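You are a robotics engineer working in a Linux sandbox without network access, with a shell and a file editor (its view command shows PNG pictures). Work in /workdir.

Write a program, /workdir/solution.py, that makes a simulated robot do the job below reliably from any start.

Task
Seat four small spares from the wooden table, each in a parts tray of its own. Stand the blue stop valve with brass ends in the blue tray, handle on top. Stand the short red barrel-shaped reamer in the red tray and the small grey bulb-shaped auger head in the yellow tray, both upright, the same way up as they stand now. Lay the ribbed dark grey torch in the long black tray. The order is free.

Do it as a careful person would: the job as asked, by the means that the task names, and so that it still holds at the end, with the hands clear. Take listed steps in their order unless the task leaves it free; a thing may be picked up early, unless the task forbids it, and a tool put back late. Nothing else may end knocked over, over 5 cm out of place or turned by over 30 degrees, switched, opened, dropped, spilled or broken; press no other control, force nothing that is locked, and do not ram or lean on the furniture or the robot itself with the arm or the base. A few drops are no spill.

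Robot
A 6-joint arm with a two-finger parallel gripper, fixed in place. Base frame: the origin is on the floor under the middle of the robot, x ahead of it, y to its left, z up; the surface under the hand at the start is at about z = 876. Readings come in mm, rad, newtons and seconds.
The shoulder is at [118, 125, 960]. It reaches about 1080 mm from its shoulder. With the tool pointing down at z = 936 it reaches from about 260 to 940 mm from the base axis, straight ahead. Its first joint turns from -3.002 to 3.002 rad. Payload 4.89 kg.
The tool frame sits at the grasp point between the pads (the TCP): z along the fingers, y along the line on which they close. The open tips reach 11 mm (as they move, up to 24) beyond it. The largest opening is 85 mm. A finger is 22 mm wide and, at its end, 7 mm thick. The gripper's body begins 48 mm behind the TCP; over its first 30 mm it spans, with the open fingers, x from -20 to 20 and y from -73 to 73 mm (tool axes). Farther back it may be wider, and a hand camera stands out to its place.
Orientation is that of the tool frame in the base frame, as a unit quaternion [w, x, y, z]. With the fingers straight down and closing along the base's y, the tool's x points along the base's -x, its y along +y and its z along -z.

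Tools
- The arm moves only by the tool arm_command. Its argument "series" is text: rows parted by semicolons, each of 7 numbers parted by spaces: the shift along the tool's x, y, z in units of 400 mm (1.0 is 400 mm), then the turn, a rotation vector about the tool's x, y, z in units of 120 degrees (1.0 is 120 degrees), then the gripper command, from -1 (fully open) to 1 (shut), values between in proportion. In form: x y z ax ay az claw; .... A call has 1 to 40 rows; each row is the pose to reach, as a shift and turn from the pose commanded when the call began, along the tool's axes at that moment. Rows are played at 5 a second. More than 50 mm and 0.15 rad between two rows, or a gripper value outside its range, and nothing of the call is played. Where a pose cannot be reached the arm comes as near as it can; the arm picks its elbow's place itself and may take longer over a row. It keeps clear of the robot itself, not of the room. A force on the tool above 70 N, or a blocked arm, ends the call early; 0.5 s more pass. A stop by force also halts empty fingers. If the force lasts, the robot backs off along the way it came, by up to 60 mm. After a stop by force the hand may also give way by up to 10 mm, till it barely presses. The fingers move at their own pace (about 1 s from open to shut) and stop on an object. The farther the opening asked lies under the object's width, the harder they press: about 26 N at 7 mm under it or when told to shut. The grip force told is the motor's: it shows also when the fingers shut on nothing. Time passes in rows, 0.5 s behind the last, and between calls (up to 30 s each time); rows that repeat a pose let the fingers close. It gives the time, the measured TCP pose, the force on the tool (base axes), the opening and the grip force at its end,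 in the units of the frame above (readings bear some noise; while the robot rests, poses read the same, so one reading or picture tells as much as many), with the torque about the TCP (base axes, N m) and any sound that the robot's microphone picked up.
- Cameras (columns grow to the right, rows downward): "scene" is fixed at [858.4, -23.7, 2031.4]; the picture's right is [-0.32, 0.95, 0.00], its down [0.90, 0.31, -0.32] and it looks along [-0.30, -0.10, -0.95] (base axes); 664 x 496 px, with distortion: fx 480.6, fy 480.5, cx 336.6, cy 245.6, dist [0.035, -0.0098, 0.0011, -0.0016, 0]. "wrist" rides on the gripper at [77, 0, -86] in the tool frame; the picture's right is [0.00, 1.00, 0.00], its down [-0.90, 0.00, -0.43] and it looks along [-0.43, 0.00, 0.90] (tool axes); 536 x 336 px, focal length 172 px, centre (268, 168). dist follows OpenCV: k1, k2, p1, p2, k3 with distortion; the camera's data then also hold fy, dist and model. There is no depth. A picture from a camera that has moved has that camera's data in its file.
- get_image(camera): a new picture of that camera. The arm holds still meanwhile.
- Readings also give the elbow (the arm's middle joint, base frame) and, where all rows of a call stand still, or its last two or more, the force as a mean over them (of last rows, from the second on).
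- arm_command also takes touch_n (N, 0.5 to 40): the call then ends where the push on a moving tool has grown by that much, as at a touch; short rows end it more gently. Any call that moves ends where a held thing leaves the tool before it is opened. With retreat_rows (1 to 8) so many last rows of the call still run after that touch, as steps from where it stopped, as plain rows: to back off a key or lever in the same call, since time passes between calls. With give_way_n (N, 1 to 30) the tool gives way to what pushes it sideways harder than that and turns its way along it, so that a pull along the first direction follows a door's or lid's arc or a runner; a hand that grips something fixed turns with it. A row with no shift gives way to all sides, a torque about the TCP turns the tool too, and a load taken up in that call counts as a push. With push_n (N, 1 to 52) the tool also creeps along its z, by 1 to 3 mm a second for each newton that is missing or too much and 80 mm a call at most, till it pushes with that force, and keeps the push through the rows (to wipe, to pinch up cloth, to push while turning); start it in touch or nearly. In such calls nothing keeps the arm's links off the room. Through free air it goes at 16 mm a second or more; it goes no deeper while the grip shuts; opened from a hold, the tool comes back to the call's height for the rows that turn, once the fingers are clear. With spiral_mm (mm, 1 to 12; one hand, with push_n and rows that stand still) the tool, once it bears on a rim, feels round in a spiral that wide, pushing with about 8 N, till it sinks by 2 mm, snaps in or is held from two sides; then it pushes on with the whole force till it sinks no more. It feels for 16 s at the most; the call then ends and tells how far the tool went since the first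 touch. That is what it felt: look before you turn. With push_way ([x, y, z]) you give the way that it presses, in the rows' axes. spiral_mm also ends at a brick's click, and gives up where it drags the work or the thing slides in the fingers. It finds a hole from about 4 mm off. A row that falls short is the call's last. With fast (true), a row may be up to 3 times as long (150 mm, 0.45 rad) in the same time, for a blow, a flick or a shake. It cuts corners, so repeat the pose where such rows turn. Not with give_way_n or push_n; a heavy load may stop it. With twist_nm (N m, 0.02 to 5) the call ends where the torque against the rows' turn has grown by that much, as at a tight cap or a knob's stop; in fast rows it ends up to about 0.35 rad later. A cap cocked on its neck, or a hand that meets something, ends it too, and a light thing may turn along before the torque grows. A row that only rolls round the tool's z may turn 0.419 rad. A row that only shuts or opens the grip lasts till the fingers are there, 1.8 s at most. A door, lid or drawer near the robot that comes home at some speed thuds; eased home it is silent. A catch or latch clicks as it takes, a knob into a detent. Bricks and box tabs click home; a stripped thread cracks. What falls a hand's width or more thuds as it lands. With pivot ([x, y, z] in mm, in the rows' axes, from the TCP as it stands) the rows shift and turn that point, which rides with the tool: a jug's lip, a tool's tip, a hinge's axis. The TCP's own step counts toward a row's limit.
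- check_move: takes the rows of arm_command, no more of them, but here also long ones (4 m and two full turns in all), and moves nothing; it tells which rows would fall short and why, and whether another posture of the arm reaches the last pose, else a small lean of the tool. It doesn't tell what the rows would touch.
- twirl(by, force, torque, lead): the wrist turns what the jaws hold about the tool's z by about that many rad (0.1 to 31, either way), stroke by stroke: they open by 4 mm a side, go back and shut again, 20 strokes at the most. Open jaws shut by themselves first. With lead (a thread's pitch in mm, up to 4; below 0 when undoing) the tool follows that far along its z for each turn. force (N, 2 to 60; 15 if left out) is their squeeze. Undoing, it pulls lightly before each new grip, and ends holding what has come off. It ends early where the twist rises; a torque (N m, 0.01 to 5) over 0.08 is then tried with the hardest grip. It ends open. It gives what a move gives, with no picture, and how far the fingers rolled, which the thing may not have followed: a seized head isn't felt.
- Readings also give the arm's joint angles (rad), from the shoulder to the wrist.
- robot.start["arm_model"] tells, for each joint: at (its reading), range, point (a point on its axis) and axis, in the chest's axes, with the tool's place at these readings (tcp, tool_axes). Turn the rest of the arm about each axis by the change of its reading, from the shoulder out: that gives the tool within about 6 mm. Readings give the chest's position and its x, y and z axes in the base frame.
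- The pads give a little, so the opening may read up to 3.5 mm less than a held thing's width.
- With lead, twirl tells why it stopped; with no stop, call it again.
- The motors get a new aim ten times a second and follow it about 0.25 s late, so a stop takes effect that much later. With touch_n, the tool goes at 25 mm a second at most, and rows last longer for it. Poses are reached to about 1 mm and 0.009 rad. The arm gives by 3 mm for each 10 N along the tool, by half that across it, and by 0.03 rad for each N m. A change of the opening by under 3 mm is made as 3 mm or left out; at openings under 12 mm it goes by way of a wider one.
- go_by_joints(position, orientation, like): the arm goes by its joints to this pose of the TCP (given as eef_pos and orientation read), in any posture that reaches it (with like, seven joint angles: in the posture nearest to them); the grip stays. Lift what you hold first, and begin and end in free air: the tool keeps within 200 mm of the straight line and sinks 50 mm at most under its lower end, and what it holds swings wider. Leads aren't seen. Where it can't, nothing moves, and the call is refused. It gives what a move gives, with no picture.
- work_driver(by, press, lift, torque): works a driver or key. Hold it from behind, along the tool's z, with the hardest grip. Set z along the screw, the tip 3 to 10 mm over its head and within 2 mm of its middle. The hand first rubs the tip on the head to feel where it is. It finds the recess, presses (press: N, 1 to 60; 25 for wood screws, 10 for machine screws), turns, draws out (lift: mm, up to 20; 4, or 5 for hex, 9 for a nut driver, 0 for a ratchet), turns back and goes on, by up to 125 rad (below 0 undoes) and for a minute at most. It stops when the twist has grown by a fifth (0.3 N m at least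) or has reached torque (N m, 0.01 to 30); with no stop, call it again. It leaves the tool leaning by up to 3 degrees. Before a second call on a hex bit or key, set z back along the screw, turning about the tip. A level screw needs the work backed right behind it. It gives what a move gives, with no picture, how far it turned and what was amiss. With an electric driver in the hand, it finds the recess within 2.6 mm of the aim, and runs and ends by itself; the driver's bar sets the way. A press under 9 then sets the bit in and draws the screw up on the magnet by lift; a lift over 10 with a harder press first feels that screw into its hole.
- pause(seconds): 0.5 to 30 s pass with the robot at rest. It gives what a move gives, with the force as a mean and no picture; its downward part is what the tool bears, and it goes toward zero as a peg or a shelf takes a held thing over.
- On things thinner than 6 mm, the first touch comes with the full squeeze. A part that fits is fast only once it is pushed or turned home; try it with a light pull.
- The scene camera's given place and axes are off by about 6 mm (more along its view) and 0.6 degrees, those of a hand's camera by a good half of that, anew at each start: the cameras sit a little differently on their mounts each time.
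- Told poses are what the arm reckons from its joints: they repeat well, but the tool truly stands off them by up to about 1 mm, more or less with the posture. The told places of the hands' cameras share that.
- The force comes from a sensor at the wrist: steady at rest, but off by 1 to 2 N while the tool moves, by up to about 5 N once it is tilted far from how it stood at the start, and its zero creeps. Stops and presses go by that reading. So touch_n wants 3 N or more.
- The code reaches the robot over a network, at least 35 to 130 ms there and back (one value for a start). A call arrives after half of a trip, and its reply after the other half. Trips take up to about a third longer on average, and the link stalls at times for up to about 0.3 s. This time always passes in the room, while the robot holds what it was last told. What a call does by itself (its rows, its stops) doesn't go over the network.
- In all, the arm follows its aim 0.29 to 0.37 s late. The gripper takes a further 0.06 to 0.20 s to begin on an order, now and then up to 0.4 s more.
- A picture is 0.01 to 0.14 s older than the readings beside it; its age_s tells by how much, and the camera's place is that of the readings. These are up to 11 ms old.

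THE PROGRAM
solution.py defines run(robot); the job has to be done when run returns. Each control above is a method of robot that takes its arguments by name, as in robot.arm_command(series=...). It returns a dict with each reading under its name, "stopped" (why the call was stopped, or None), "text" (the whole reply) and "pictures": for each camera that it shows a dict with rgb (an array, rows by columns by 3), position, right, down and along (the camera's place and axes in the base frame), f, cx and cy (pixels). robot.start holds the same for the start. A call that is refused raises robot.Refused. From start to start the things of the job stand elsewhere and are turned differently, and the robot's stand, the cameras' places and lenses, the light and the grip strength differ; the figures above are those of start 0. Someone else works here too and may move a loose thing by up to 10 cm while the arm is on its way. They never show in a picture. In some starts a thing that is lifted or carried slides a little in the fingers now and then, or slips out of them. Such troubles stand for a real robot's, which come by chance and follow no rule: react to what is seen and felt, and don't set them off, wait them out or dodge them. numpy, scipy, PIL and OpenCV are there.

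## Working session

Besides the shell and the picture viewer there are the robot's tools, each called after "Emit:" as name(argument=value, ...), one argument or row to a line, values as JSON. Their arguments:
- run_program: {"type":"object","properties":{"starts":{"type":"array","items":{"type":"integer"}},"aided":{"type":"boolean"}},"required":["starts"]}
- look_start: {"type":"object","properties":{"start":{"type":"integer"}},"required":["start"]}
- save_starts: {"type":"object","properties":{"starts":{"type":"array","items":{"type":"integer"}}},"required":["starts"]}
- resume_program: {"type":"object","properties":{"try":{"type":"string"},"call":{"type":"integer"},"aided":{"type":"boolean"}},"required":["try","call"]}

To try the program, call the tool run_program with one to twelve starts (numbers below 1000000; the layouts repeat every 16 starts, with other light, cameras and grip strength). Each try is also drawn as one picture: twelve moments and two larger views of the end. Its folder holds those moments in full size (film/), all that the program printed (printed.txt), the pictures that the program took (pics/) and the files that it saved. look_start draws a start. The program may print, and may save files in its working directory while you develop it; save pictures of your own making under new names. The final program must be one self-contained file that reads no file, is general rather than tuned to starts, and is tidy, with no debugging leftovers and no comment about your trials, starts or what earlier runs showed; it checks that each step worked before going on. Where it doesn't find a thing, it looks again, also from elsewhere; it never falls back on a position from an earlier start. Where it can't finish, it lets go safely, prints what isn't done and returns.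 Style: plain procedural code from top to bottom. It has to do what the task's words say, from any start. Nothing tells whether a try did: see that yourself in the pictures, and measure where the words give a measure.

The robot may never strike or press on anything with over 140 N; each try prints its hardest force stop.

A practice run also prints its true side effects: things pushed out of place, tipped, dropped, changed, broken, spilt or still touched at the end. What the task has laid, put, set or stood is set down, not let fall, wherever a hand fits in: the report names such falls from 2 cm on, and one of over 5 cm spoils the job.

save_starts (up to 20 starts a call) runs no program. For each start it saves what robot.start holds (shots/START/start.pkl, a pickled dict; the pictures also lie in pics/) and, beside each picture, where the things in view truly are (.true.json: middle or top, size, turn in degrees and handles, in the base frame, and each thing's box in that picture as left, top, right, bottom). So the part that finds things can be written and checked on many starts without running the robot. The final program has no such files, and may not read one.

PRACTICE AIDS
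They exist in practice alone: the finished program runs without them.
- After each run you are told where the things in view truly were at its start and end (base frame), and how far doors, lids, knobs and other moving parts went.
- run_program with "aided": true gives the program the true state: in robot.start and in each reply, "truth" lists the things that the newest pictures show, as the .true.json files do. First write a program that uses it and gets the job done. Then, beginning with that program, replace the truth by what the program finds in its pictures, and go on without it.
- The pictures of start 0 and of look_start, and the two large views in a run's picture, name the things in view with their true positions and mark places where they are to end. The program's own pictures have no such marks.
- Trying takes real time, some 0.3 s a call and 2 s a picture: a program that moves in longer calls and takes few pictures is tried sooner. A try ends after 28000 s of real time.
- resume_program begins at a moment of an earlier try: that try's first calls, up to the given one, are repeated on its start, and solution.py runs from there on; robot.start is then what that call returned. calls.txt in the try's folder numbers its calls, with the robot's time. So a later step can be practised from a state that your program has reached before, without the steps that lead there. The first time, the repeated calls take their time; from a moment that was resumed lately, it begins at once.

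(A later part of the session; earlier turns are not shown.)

View /workdir/runs/004_start13/film.png

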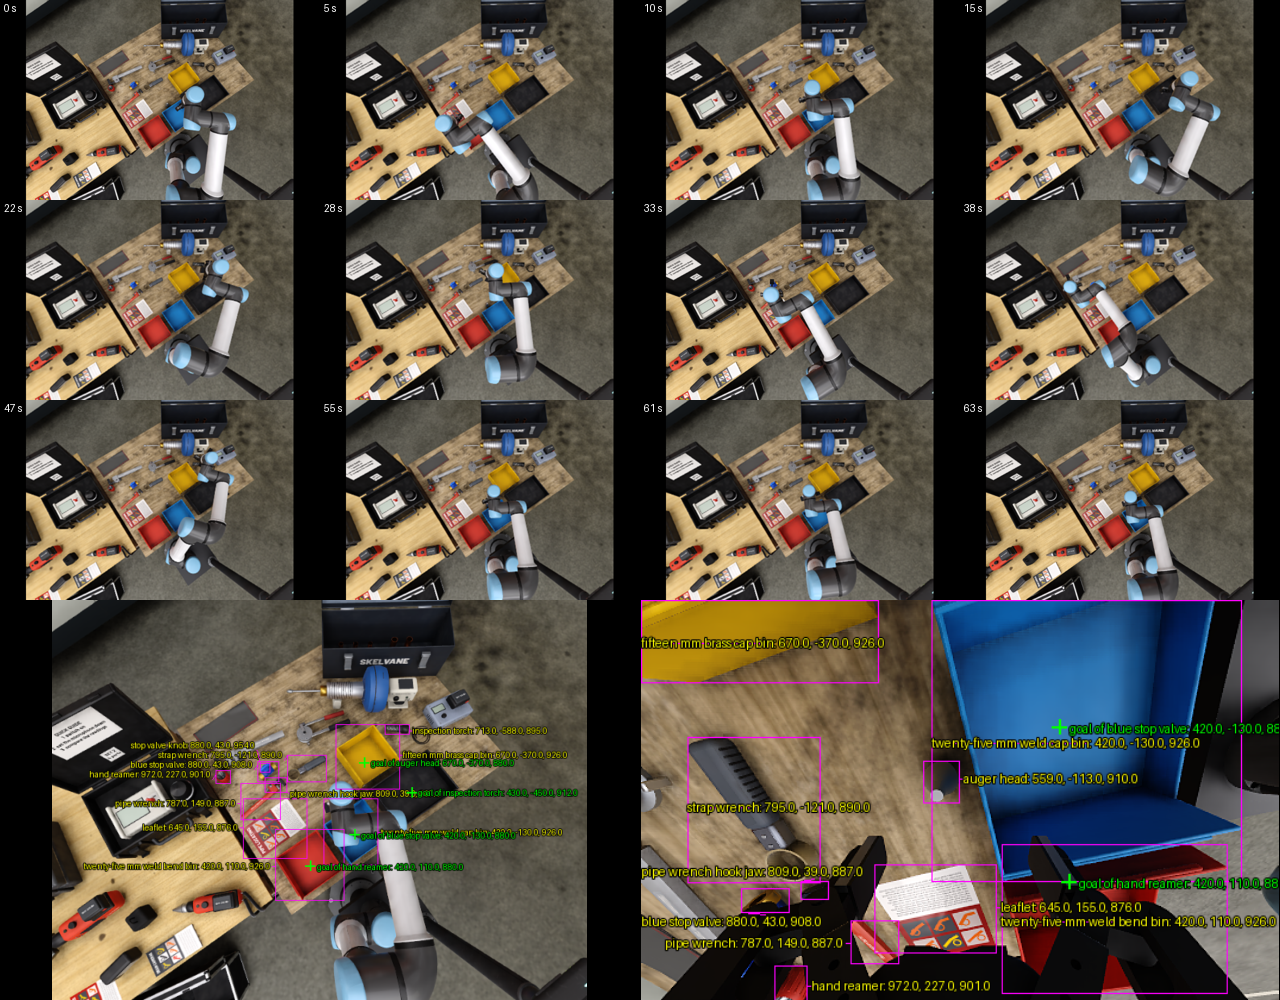

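```bash
cd /workdir; cat > dev/p1_head.py <<'E'
"""Seat a stop valve, a reamer, an auger head and a torch, each in its own parts tray.

Parts and trays are found by fitting shape models to the pictures. Pairs of hand-camera pictures
give a height map, and grips, set-downs and paths are planned clear of it. Units: mm, rad, N.
"""
import itertools
from types import SimpleNamespace

import cv2
import numpy as np
from scipy.optimize import minimize
from scipy.spatial.transform import Rotation

TABLE = 876.0
UP = np.array([0.0, 0.0, 1.0])
DEG = np.pi / 180


# ---------------------------------------------------------------- geometry

def turn(axis, angle):
    """Rotation matrices about the x (0), y (1) or z (2) axis, for one angle or an array of them."""
    angle = np.asarray(angle, float)
    vectors = angle.reshape(-1, 1) * np.eye(3)[axis]
    return Rotation.from_rotvec(vectors).as_matrix().reshape(angle.shape + (3, 3))


def wrap(angle):
    return (angle + np.pi) % (2 * np.pi) - np.pi


def grid(*axes):
    """Every combination of the given values, one to a row."""
    return np.stack(np.meshgrid(*axes, indexing="ij"), -1).reshape(-1, len(axes)).astype(float)


def ring(axis, level, radius, count=16):
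    angles = np.arange(count) * 2 * np.pi / count
    return np.roll(np.c_[np.full(count, level), radius * np.cos(angles), radius * np.sin(angles)], axis, 1)


def turned(colour, axis, *profile):
    """Convex pieces of a round body; the profile lists (place along the axis, radius)."""
    rings = [ring(axis, level, radius) for level, radius in profile]
    return [(colour, np.vstack(pair)) for pair in zip(rings, rings[1:])]


def block(colour, *spans):
    return [(colour, grid(*spans))]


# ---------------------------------------------------------------- the things of the job

def tray(colour, half_x, half_y, height, front, floor, wall):
    """An open box that stands on its origin, with the wall on its -x side `front` high."""
    xs, ys = (-half_x, half_x), (-half_y, half_y)
    pieces = (block(colour, xs, ys, (0, floor))
              + block(colour, xs, (-half_y, wall - half_y), (0, height))
              + block(colour, xs, (half_y - wall, half_y), (0, height))
              + block(colour, (half_x - wall, half_x), ys, (0, height))
              + block(colour, (-half_x, wall - half_x), ys, (0, front)))
    return SimpleNamespace(pieces=pieces, rests=[rest(np.eye(3), 2 * np.pi)], size=half_y, seek=(colour, 70, 45),
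                           inner=np.array([half_x, half_y]) - wall, height=height, floor=floor)


def rest(axes, period, grip=None, width=0, closing=None):
    """A way of resting: the thing's axes, the period of its look in yaw (0 if round), and how to grip it."""
    return SimpleNamespace(axes=axes, period=period, grip=grip, width=width, closing=closing)


TRAYS = {
    "blue tray": tray("blue", 100, 100, 100, 55, 4, 6),
    "red tray": tray("red", 100, 100, 100, 55, 4, 6),
    "yellow tray": tray("yellow", 100, 100, 100, 55, 4, 6),
    "black tray": tray("black", 110, 160, 85, 85, 36, 12),
}

# The first rest of each part is the one that it has to end in.
PARTS = {
    "torch": SimpleNamespace(
        tray="black tray", size=55, seek=("dark", 14, 25),
        pieces=(turned("black", 0, (25, 20), (55, 20)) + turned("black", 0, (1, 15.5), (25, 15.5))
                + turned("ribs", 0, (-50, 16.5), (1, 16.5)) + turned("black", 0, (-55, 15), (-50, 15))),
        rests=[rest(turn(1, -3.5 * DEG), 2 * np.pi, (4, 0, 0), 32, 1)]),
    "valve": SimpleNamespace(
        tray="blue tray", size=50, seek=("navy", 14, 45),
        pieces=(turned("brass", 0, (-45, 21.5), (-28, 21.5)) + turned("brass", 0, (28, 21.5), (45, 21.5))
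                + turned("navy", 0, (-28, 19), (0, 19), (28, 19)) + turned("navy", 2, (10, 14), (37, 14), (55, 13))
                + block("navy", (-25, 25), (-6, 6), (55, 70))),
        rests=[rest(np.eye(3), np.pi, (0, 0, 32), 28, 1),
               rest(turn(0, 102 * DEG), 2 * np.pi, (0, 0, 62), 50, 0)]),
    "reamer": SimpleNamespace(
        tray="red tray", size=30, seek=("red", 22, 35),
        pieces=(turned("red", 2, (-25, 22), (-19, 25.5), (19, 25.5), (25, 23))
                + turned("grey", 2, (25, 19.5), (25.1, 19.5))),
        rests=[rest(np.eye(3), 0, (0, 0, 2), 50),
               rest(turn(1, 90 * DEG), 2 * np.pi, (0, 0, 0), 50, 1)]),
    "auger head": SimpleNamespace(
        tray="yellow tray", size=30, seek=("steel", 6, 68),
        pieces=(turned("smooth", 2, (-26, 10), (-18, 15), (-10, 18.5), (-2, 19.5), (6, 18), (16, 13.5),
                       (26, 8.5), (32, 7), (42, 6.7))
                + turned("steel", 2, (42, 6.7), (42.1, 6.7))),
        rests=[rest(np.eye(3), 0, (0, 0, -2), 39),
               rest(turn(1, 100 * DEG), 2 * np.pi, (0, 0, -2), 39, 1)]),
}
MODELS = {**TRAYS, **PARTS}


def corners(name):
    return np.vstack([points for _, points in MODELS[name].pieces])


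def placed(name, state, x, y, yaw, floor):
    """A thing that rests on the given floor; `at` and `axes` take its model into the base frame."""
    axes = turn(2, yaw) @ MODELS[name].rests[state].axes
    at = np.array([x, y, floor - (corners(name) @ axes[2]).min()])
    return SimpleNamespace(name=name, state=state, yaw=yaw, floor=floor, at=at, axes=axes, score=0.0)


def outline(thing):
    return corners(thing.name) @ thing.axes.T + thing.at


E
cat > dev/p2_see.py <<'E'
# ---------------------------------------------------------------- pictures

def make_view(picture, mount=np.zeros(3)):
    """A picture as a pinhole view; `mount` corrects the camera's place along its own axes."""
    lens = np.array([[picture["f"], 0, picture["cx"] - 0.5],
                     [0, picture.get("fy", picture["f"]), picture["cy"] - 0.5], [0, 0, 1]])
    rgb = np.ascontiguousarray(picture["rgb"])
    if picture.get("dist") is not None:
        rgb = cv2.undistort(rgb, lens, np.array(picture["dist"], float))
    axes = np.array([picture["right"], picture["down"], picture["along"]], float)
    return SimpleNamespace(rgb=rgb, lens=lens, axes=axes, at=np.array(picture["position"]) + mount @ axes,
                           maps=feature_maps(rgb))


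def feature_maps(rgb):
    """Per pixel: how well each colour fits, the edge direction, and whether the pixel counts."""
    def over(value, level, softness):
        return 0.5 + 0.5 * np.tanh((value - level) / softness)

    log = np.log(rgb.astype(np.float32) + 8)
    red, light, blue = np.moveaxis(cv2.GaussianBlur(log, (0, 0), 0.6), 2, 0)
    red, blue = red - light, blue - light
    grey = over(0.17, np.hypot(red - 0.03, blue - 0.03), 0.06)
    sharp = cv2.GaussianBlur(log, (0, 0), 0.8)
    dx, dy = (cv2.Sobel(sharp, cv2.CV_32F, 1 - k, k) / 8 for k in (0, 1))
    dx, dy = (d + 2 * (d - d.mean(2, keepdims=True)) for d in (dx, dy))
    xx, xy, yy = (dx * dx).mean(2), (dx * dy).mean(2), (dy * dy).mean(2)
    strength = cv2.dilate(xx + yy, np.ones((3, 3))) * 0.5 + cv2.dilate(xx + yy, np.ones((5, 5))) * 0.5 + 0.03 ** 2
    fine = light - cv2.GaussianBlur(light, (0, 0), 1.2)
    rough = np.sqrt(cv2.GaussianBlur(fine * fine, (0, 0), 1.0))
    mean = cv2.GaussianBlur(light, (0, 0), 2.0)
    maps = {
        "red": over(red, 0.55, 0.15) * over(blue, -0.7, 0.2),
        "blue": over(-red, 0.35, 0.15) * over(blue, 0.2, 0.1),
        "navy": over(blue, 0.5, 0.1) * over(-red, 0.2, 0.15),
        "yellow": over(-blue, 0.9, 0.2),
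        "brass": over(-blue, 0.48, 0.12) * over(0.6, red, 0.1),
        "black": over(4.35, light, 0.15) * over(0.3, np.hypot(red - 0.03, blue - 0.06), 0.08),
        "dark": over(4.6, mean, 0.15) * over(blue, -0.16, 0.06) * over(0.3, np.hypot(red, blue), 0.08),
        "ribs": over(0.3, np.hypot(red, blue), 0.08) * over(blue, -0.18, 0.06) * over(mean, 3.75, 0.15)
                * over(5.0, mean, 0.15),
        "grey": over(0.3, np.hypot(red, blue), 0.1) * over(blue, -0.14, 0.06),
        "steel": grey * over(light, 4.6, 0.25),
        "smooth": over(0.012, rough, 0.008) * over(light, 3.6, 0.3),
        "cos": (xx - yy) / strength,
        "sin": 2 * xy / strength,
        "seen": rgb.max(2) > 0,
    }
    return {key: np.float32(value) for key, value in maps.items()}


def project(view, points):
    pixels = (points - view.at) @ (view.lens @ view.axes).T
    return pixels[..., :2] / np.maximum(pixels[..., 2:], 1)


def back_project(view, pixels, depth):
    rays = np.c_[pixels, np.ones(len(pixels))] @ np.linalg.inv(view.lens).T
    return view.at + (rays * depth[:, None]) @ view.axes


def sample(image, pixels):
    """The image's values at a two-dimensional array of pixel positions; 0 outside of it."""
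    return cv2.remap(image, np.float32(pixels), None, cv2.INTER_LINEAR)


def fill_hull(image, pixels, value):
    cv2.fillConvexPoly(image, cv2.convexHull(np.int32(np.clip(pixels, -2e4, 2e4) * 16)), value, shift=4)


def finger_offset(views, at, axes, opening):
    """The error of the hand camera's place, from where the fingertips stand in its pictures."""
    view = views[0]
    image = cv2.GaussianBlur(np.float32(np.sqrt(np.median([v.rgb.mean(2) for v in views], axis=0))), (0, 0), 0.7)
    half, steps = opening / 2 - 0.4, np.linspace(0.15, 0.85, 10)[:, None]
    points, normals = [], []
    for side in (-1, 1):
        tip = np.array([[9.3, half + 7, -1], [9.3, half + 7, 9], [9.3, half, 9], [-9.3, half, 9], [-9.3, half, -16]])
        tip = (tip * [1, side, 1]) @ axes.T + at
        for a, b in zip(tip, tip[1:]):
            du, dv = project(view, b) - project(view, a)
            points.append(a + steps * (b - a))
            normals.append(np.tile(side * np.array([-dv, du]) / np.hypot(du, dv), (len(steps), 1)))
    points, normals = np.array(points), np.array(normals)

    def cost(shift):
        pixels = project(view, points - shift @ view.axes)
        return np.mean(sample(image, pixels - normals) - sample(image, pixels + normals)) + 0.004 * shift @ shift

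    first = min(grid(range(-9, 10), range(-9, 10), (-4, 0, 4)), key=cost)
    best = minimize(cost, first, method="Nelder-Mead", options={"initial_simplex": first + 0.7 * np.eye(4, 3)})
    return best.x if best.fun < -1 else np.zeros(3)


def stereo_points(left, right):
    """Points on the surfaces that two views, taken side by side, both show."""
    if (right.at - left.at) @ left.axes[0] < 0:
        left, right = right, left
    base = np.linalg.norm(right.at - left.at)
    across = (right.at - left.at) / base
    down = np.cross(left.axes[2], across)
    down /= np.linalg.norm(down)
    reach = 16 * int(np.ceil(left.lens[0, 0] * base / 90 / 16))
    lens = left.lens + [[0, 0, reach], [0, 0, 0], [0, 0, 0]]
    common = SimpleNamespace(at=left.at, lens=lens, axes=np.array([across, down, np.cross(across, down)]))
    rows, columns = left.rgb.shape[0], left.rgb.shape[1] + reach

    def rectified(view, image):
        return cv2.warpPerspective(image, lens @ common.axes @ view.axes.T @ np.linalg.inv(view.lens), (columns, rows))

    a, b = rectified(left, left.rgb), rectified(right, right.rgb)
    matcher = cv2.StereoSGBM_create(0, reach, 5, P1=400, P2=2400, disp12MaxDiff=1, preFilterCap=31, uniquenessRatio=15,
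                                    speckleWindowSize=80, speckleRange=1, mode=cv2.STEREO_SGBM_MODE_HH)
    shift = matcher.compute(a, b) / 16
    pixels = np.dstack(np.meshgrid(np.arange(columns), np.arange(rows))).astype(float)
    partners = pixels - shift[..., None] * [1, 0]
    slope_a, slope_b = (cv2.Sobel(np.float32(image.mean(2)), cv2.CV_32F, 1, 0) / 8 for image in (a, sample(b, partners)))
    ab, aa, bb = (cv2.blur(product, (7, 7)) for product in (slope_a * slope_b, slope_a ** 2, slope_b ** 2))
    good = ((shift > 4) & (ab > 0.7 * np.sqrt((aa + 0.3) * (bb + 0.3))) & (rectified(left, left.maps["seen"]) > 0.99)
            & (sample(rectified(right, right.maps["seen"]), partners) > 0.99))
    return back_project(common, pixels[good], lens[0, 0] * base / shift[good])


# ---------------------------------------------------------------- finding things

def probes(thing, view):
    """What the view should show of the thing: a list of (map name, points in space, weights)."""
    pieces, size = MODELS[thing.name].pieces, 160
    points = outline(thing)
    pixels = project(view, points)
    low = pixels.min(0)
    scale = 0.8 * size / max(np.ptp(pixels, axis=0).max(), 1)
    cuts = np.cumsum([len(piece) for _, piece in pieces])[:-1]
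    middles = np.array([piece.mean(0) for piece in np.split(points, cuts)])
    hulls = np.split((pixels - low) * scale + 0.1 * size, cuts)
    index = np.zeros((size, size), np.uint8)
    for k in np.argsort(-np.linalg.norm(middles - view.at, axis=1)):
        fill_hull(index, hulls[k], int(k) + 1)
    depths = np.r_[0, (middles - view.at) @ view.axes[2]]
    nearby = np.where(index > 0, index, cv2.dilate(index, np.ones((13, 13))))

    def pick(mask, count):
        where = np.argwhere(mask)
        row, column = where[np.linspace(0, len(where) - 1, count).astype(int)].T
        image_points = (np.c_[column, row] - 0.1 * size) / scale + low
        return row, column, back_project(view, image_points, depths[nearby[row, column]])

    masks = {colour: np.uint8(np.array([False] + [c == colour for c, _ in pieces])[index]) for colour, _ in pieces}
    cores = {colour: cv2.erode(mask, np.ones((5, 5))) for colour, mask in masks.items()}
    shares = {colour: core.sum() ** 0.3 for colour, core in cores.items() if core.sum() > 10}
    around = cv2.dilate(index, np.ones((7, 7))) == 0
    found = []
    for colour, share in shares.items():
        share /= sum(shares.values())
        mask = masks[colour]
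        found.append((colour, pick(cores[colour], 37)[2], np.full(37, 0.5 * share / 37)))
        halo = (cv2.dilate(mask, np.ones((13, 13))) > 0) & (around | ((cv2.dilate(mask, np.ones((7, 7))) == 0)))
        found.append((colour, pick(halo, 37)[2], np.full(37, -0.25 * share / 37)))
        row, column, edge = pick(mask > cv2.erode(mask, np.eye(3, dtype=np.uint8)[1] | np.eye(3, dtype=np.uint8)[:, 1:2]), 53)
        soft = cv2.GaussianBlur(np.float32(mask), (0, 0), 2)
        angle = np.arctan2(soft[row + 1, column] - soft[row - 1, column], soft[row, column + 1] - soft[row, column - 1])
        found.append(("cos", edge, 0.6 * share * np.cos(2 * angle) / 53))
        found.append(("sin", edge, 0.6 * share * np.sin(2 * angle) / 53))
        found.append(("seen", edge, np.full(53, share / 53)))
    return found


def match(thing, views, shifts):
    """How well the thing, moved by each of the shifts, fits the views: near 0 not at all, near 1 fully."""
    fit, seen = np.zeros(len(shifts)), np.zeros(len(shifts))
    for view in views:
        for key, points, weights in probes(thing, view):
            total = seen if key == "seen" else fit
            total += sample(view.maps[key], project(view, points + shifts[:, None])) @ weights
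    return fit / np.maximum(seen, 0.75 * len(views))


def fit(thing, views, span, step, turns):
    """The best pose within `span` of the thing's place, in steps, and at the given changes of yaw."""
    offsets = np.arange(-round(span / step), round(span / step) + 1) * step
    shifts = grid(offsets, offsets, [0])
    if not MODELS[thing.name].rests[thing.state].period:
        turns = [0]
    scores = np.array([match(placed(thing.name, thing.state, *thing.at[:2], thing.yaw + change, thing.floor), views, shifts)
                       for change in turns])
    k, j = np.unravel_index(scores.argmax(), scores.shape)
    best = placed(thing.name, thing.state, *(thing.at + shifts[j])[:2], thing.yaw + turns[k], thing.floor)
    best.score = scores[k, j]
    return best


def refine(thing, views):
    step = 1.5 if thing.name in PARTS else 2.5
    thing = fit(thing, views, 5 * step, step, np.arange(-3, 4) * (4 if thing.name in PARTS else 2) * DEG)
    return fit(thing, views, step, step / 3, np.arange(-2, 3) * (1.3 if thing.name in PARTS else 0.7) * DEG)


def best_views(views, point, count):
    """The views that show the point best: sharply, from above, and not behind the hand."""
    def worth(view):
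        ray = point - view.at
        patch = project(view, point + grid((-25, 0, 25), (-25, 0, 25), [0]))[None]
        return sample(view.maps["seen"], patch).mean() ** 4 * view.lens[0, 0] * ray[2] ** 2 / np.linalg.norm(ray) ** 3

    return [view for view in sorted(views, key=worth, reverse=True)[:count] if worth(view) > 0.03]


def seeds(name, views, middle, radius, floor, count):
    """The places within the radius where the views show a spot of the thing's colour and size."""
    colour, spot, height = MODELS[name].seek
    cell = max(2.0, spot / 6)
    offsets = np.arange(-radius - 3 * spot, radius + 3 * spot, cell)
    points = (grid(offsets, offsets, [0]) + [*middle[:2], floor + height]).reshape(len(offsets), -1, 3)
    total, seen = 0, 0
    for view in views:
        pixels = project(view, points)
        steep = ((view.at[2] - points[..., 2]) / np.linalg.norm(points - view.at, axis=2)) ** 4
        total = total + steep * sample(view.maps[colour], pixels)
        seen = seen + steep * sample(view.maps["seen"], pixels)
    plan = np.float32(total / (seen + 0.05))
    spots = cv2.GaussianBlur(plan, (0, 0), 0.6 * spot / cell) - cv2.GaussianBlur(plan, (0, 0), 1.8 * spot / cell)
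    side = 2 * int(1.5 * spot / cell) + 1
    peaks = (spots == cv2.dilate(spots, np.ones((side, side)))) & (spots > 0.02)
    peaks &= np.linalg.norm(points[..., :2] - middle[:2], axis=2) < radius
    return points[peaks][np.argsort(-spots[peaks])[:count]]


def search(name, views, middle, radius, floor, states=(0,), count=6):
    """Poses of the thing near the middle that fit the views, the best first."""
    model, found = MODELS[name], []
    for seed in seeds(name, views, middle, radius, floor, count):
        chosen = best_views(views, seed, 3)
        for state in states if chosen else ():
            period = model.rests[state].period
            step = 15 * DEG if name in PARTS else 7.5 * DEG
            turns = np.arange(0, period if name in PARTS else period / 2, step)
            thing = placed(name, state, *seed[:2], 0.0, floor)
            span = 0.6 * model.size if name in PARTS else 42
            found.append((fit(thing, chosen[:2], span, span / 8, turns), chosen))
    found.sort(key=lambda item: -item[0].score)
    return sorted((refine(*item) for item in found[:3]), key=lambda thing: -thing.score)


E
cat > dev/t6.py <<'E'
import pickle,time,sys
exec(open('dev/p1_head.py').read());exec(open('dev/p2_see.py').read())
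np.set_printoptions(precision=1,suppress=True,linewidth=200)
TN={'torch':'inspection torch','valve':'blue stop valve','reamer':'hand reamer','auger head':'auger head','blue tray':'25 mm weld cap bin','red tray':'25 mm weld bend bin','yellow tray':'15 mm brass cap bin','black tray':'black accessory tray'}
def load(run):
    D=pickle.load(open(f'runs/{run}/data.pkl','rb'));H=[d for d in D if d[0]=='survey']
    m=finger_offset([make_view(d[1]) for d in H],*H[0][3],85.3);V=[]
    for tag,p,tr,ps,w in D:
        hand=tag not in('start','scene');v=make_view(p,m*hand);v.tag=tag;v.truth={t['name']:t for t in tr}
        if hand:
            ok=np.ones((336,536),np.float32)
            for s in(-1,1): cv2.fillPoly(ok,[np.int32([[268+s*x,y] for x,y in((50,190),(90,190),(112,240),(268,300),(268,340),(0,340),(0,285),(50,285))])],0)
            for k in v.maps: v.maps[k]*=ok
        V.append(v)
    return V
if __name__=='__main__':
  for r in('004_start0','004_start2','004_start13'):
    V=load(r);S=[v for v in V if v.tag in('survey','scene')]
    for n in MODELS:
        t=V[0].truth[TN[n]];c=np.array(t.get('centre',t.get('top')));t0=time.time()
        def show(F): return ' | '.join(f"{f.score:.2f} {f.at[:2]-c[:2]} {np.degrees(wrap(f.yaw))-t['yaw']:.0f} s{f.state}" for f in F)
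        print(r,n,show(search(n,S,np.array([650,-150]),750,TABLE,count=8 if n in PARTS else 3)),round(time.time()-t0,1))
        if n in PARTS:
            t0=time.time();print('      close',show(search(n,[v for v in V if v.tag==TN[n]][:2],c,150,TABLE,range(len(MODELS[n].rests)),4)),round(time.time()-t0,1))
E
python3 dev/t6.py
```

```text
004_start0 blue tray 0.87 [-1.6 -3.6] 91 s0 | 0.22 [ 491.5 -481.8] 149 s0 | 0.08 [530.1  73.2] 193 s0 0.9
004_start0 red tray 0.74 [-1.8 -3.8] 91 s0 | 0.20 [ 58.8 406.8] 264 s0 | 0.12 [ 518.8 -448. ] 87 s0 0.8
004_start0 yellow tray 0.74 [2.  0.9] 89 s0 | 0.12 [374.2 -40.8] 165 s0 0.6
004_start0 black tray 0.66 [ 4.3 41.3] 88 s0 | 0.51 [ -2.7 -59.9] 87 s0 | 0.28 [ 817.  -109.3] 184 s0 0.6
004_start0 torch 0.45 [535.7  75.2] 224 s0 | 0.36 [ 288.8 -196.5] 187 s0 | 0.35 [ 177.3 -278.2] 5 s0 2.5
      close 0.66 [0.5 2.3] 0 s0 | 0.65 [0.6 2.4] 0 s0 | 0.31 [131.8 -55.5] 122 s0 1.7
004_start0 valve 0.47 [-2.7  4.2] 179 s0 | 0.22 [-418.7   66.3] 102 s0 | 0.21 [-586.8  -88.9] 195 s0 2.2
      close 0.76 [1.6 3.5] 180 s0 | 0.52 [-0.2  4. ] 181 s1 0.7
004_start0 reamer 0.59 [-2.9  3.5] 25 s0 | 0.24 [-523.6   18.7] 25 s0 | 0.20 [-424.8  440.2] 25 s0 0.4
      close 0.94 [0.2 2.4] 25 s0 | 0.43 [-91.   77.7] 119 s1 | 0.40 [0.2 2.7] 127 s1 0.6
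004_start0 auger head 0.27 [-619.2   71.2] -165 s0 | 0.21 [-482.8  203. ] -165 s0 | 0.16 [-136.2  764.8] -165 s0 0.8
      close 0.63 [0.5 1. ] -165 s0 | 0.36 [ 99.5 115. ] -65 s1 | 0.33 [103.8  56.5] -115 s1 0.8
004_start2 blue tray 0.76 [ 2.2 -4.2] 90 s0 | 0.29 [ 743.4 -460.5] 268 s0 | 0.28 [ 559.2 -440.2] 218 s0 0.7
004_start2 red tray 0.73 [-2.6 -4.9] 90 s0 | 0.15 [411.5   8.7] 167 s0 | 0.11 [ 477.4 -495.6] 234 s0 0.8
004_start2 yellow tray 0.80 [ 1.7 -6.2] 90 s0 0.3
004_start2 black tray 0.49 [  2.1 -46.3] 89 s0 | 0.47 [-322.   304.7] 87 s0 0.4
004_start2 torch 0.47 [ 0.8 -1.3] -2 s0 | 0.31 [ -30.2 -303.7] 55 s0 | 0.31 [302.  748.7] 210 s0 2.5
      close 0.61 [-2.5 -3.8] 2 s0 | 0.61 [-2.  -3.7] 2 s0 | 0.31 [130.4 -62. ] 123 s0 1.7
004_start2 valve 0.68 [-1.5 -4.2] 180 s0 | 0.31 [-345.4  106.9] 229 s0 | 0.21 [ 292.1 -446.6] 139 s0 2.1
      close 0.82 [ 1.8 -0.6] 180 s0 | 0.55 [ 0.8 -1.1] 179 s1 0.7
004_start2 reamer 0.65 [ 0.3 -4.6] -158 s0 | 0.28 [-527.2  -47. ] -158 s0 | 0.24 [-374.3  380.2] -158 s0 0.4
      close 0.89 [ 1.7 -4.2] -158 s0 | 0.41 [-68.   -6.3] -56 s1 | 0.39 [ 0.2 -5.2] -83 s1 0.8
004_start2 auger head 0.32 [  33.2 -681. ] -13 s0 | 0.30 [1.5 0. ] -13 s0 | 0.25 [ 535.8 -352.2] -13 s0 0.7
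      close 0.58 [ 1.  -0.5] -13 s0 | 0.27 [ 4.5 -3. ] -46 s1 | 0.24 [145.   34.2] -53 s1 0.8
004_start13 blue tray 0.80 [-1.1 -3.8] 90 s0 | 0.30 [ 536.2 -489.8] 164 s0 | 0.07 [461.1 124.1] 257 s0 0.8
004_start13 red tray 0.83 [ 9.7 -5.5] 89 s0 | 0.20 [ 76.3 400.7] 179 s0 | 0.11 [554.4 117.2] 266 s0 0.9
004_start13 yellow tray 0.88 [ 1.7 -1.3] 89 s0 0.3
004_start13 black tray 0.62 [ 3.4 41.3] 88 s0 | 0.57 [ -4.9 -54.7] 87 s0 | 0.44 [568.7 855.5] 178 s0 0.8
004_start13 torch 0.50 [ 4.8 -4.3] 2 s0 | 0.43 [-433.7  644. ] 39 s0 | 0.35 [185.8 270.5] 33 s0 3.3
      close 0.65 [-1.2 -1.8] 0 s0 | 0.65 [-1.2 -1.8] 0 s0 | 0.27 [ -85.6 -130.6] 198 s0 1.7
004_start13 valve 0.58 [ 0.1 -1.4] 181 s0 | 0.25 [-393.9  -82.1] 83 s0 | 0.24 [-366.2 -250.2] 177 s0 2.2
      close 0.77 [ 0.3 -1.6] 178 s0 | 0.47 [-0.2 -1.6] 1 s1 0.7
004_start13 reamer 0.63 [ 0.2 -2.5] -108 s0 | 0.23 [-408.9  363.2] -108 s0 | 0.19 [-494.8  222.2] -108 s0 0.3
      close 0.87 [ 0.2 -2.2] -108 s0 | 0.43 [-0.6 -2.7] 14 s1 | 0.23 [149.2 -23.4] -108 s0 0.6
004_start13 auger head 0.40 [ 1.  -0.5] 9 s0 | 0.25 [-550.8  -18.8] 9 s0 | 0.25 [ 587.2 -153.5] 9 s0 0.8
      close 0.56 [1. 0.] 9 s0 | 0.39 [ 13.5 104.5] -55 s1 | 0.38 [ 11. 100.] 114 s1 1.0
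```

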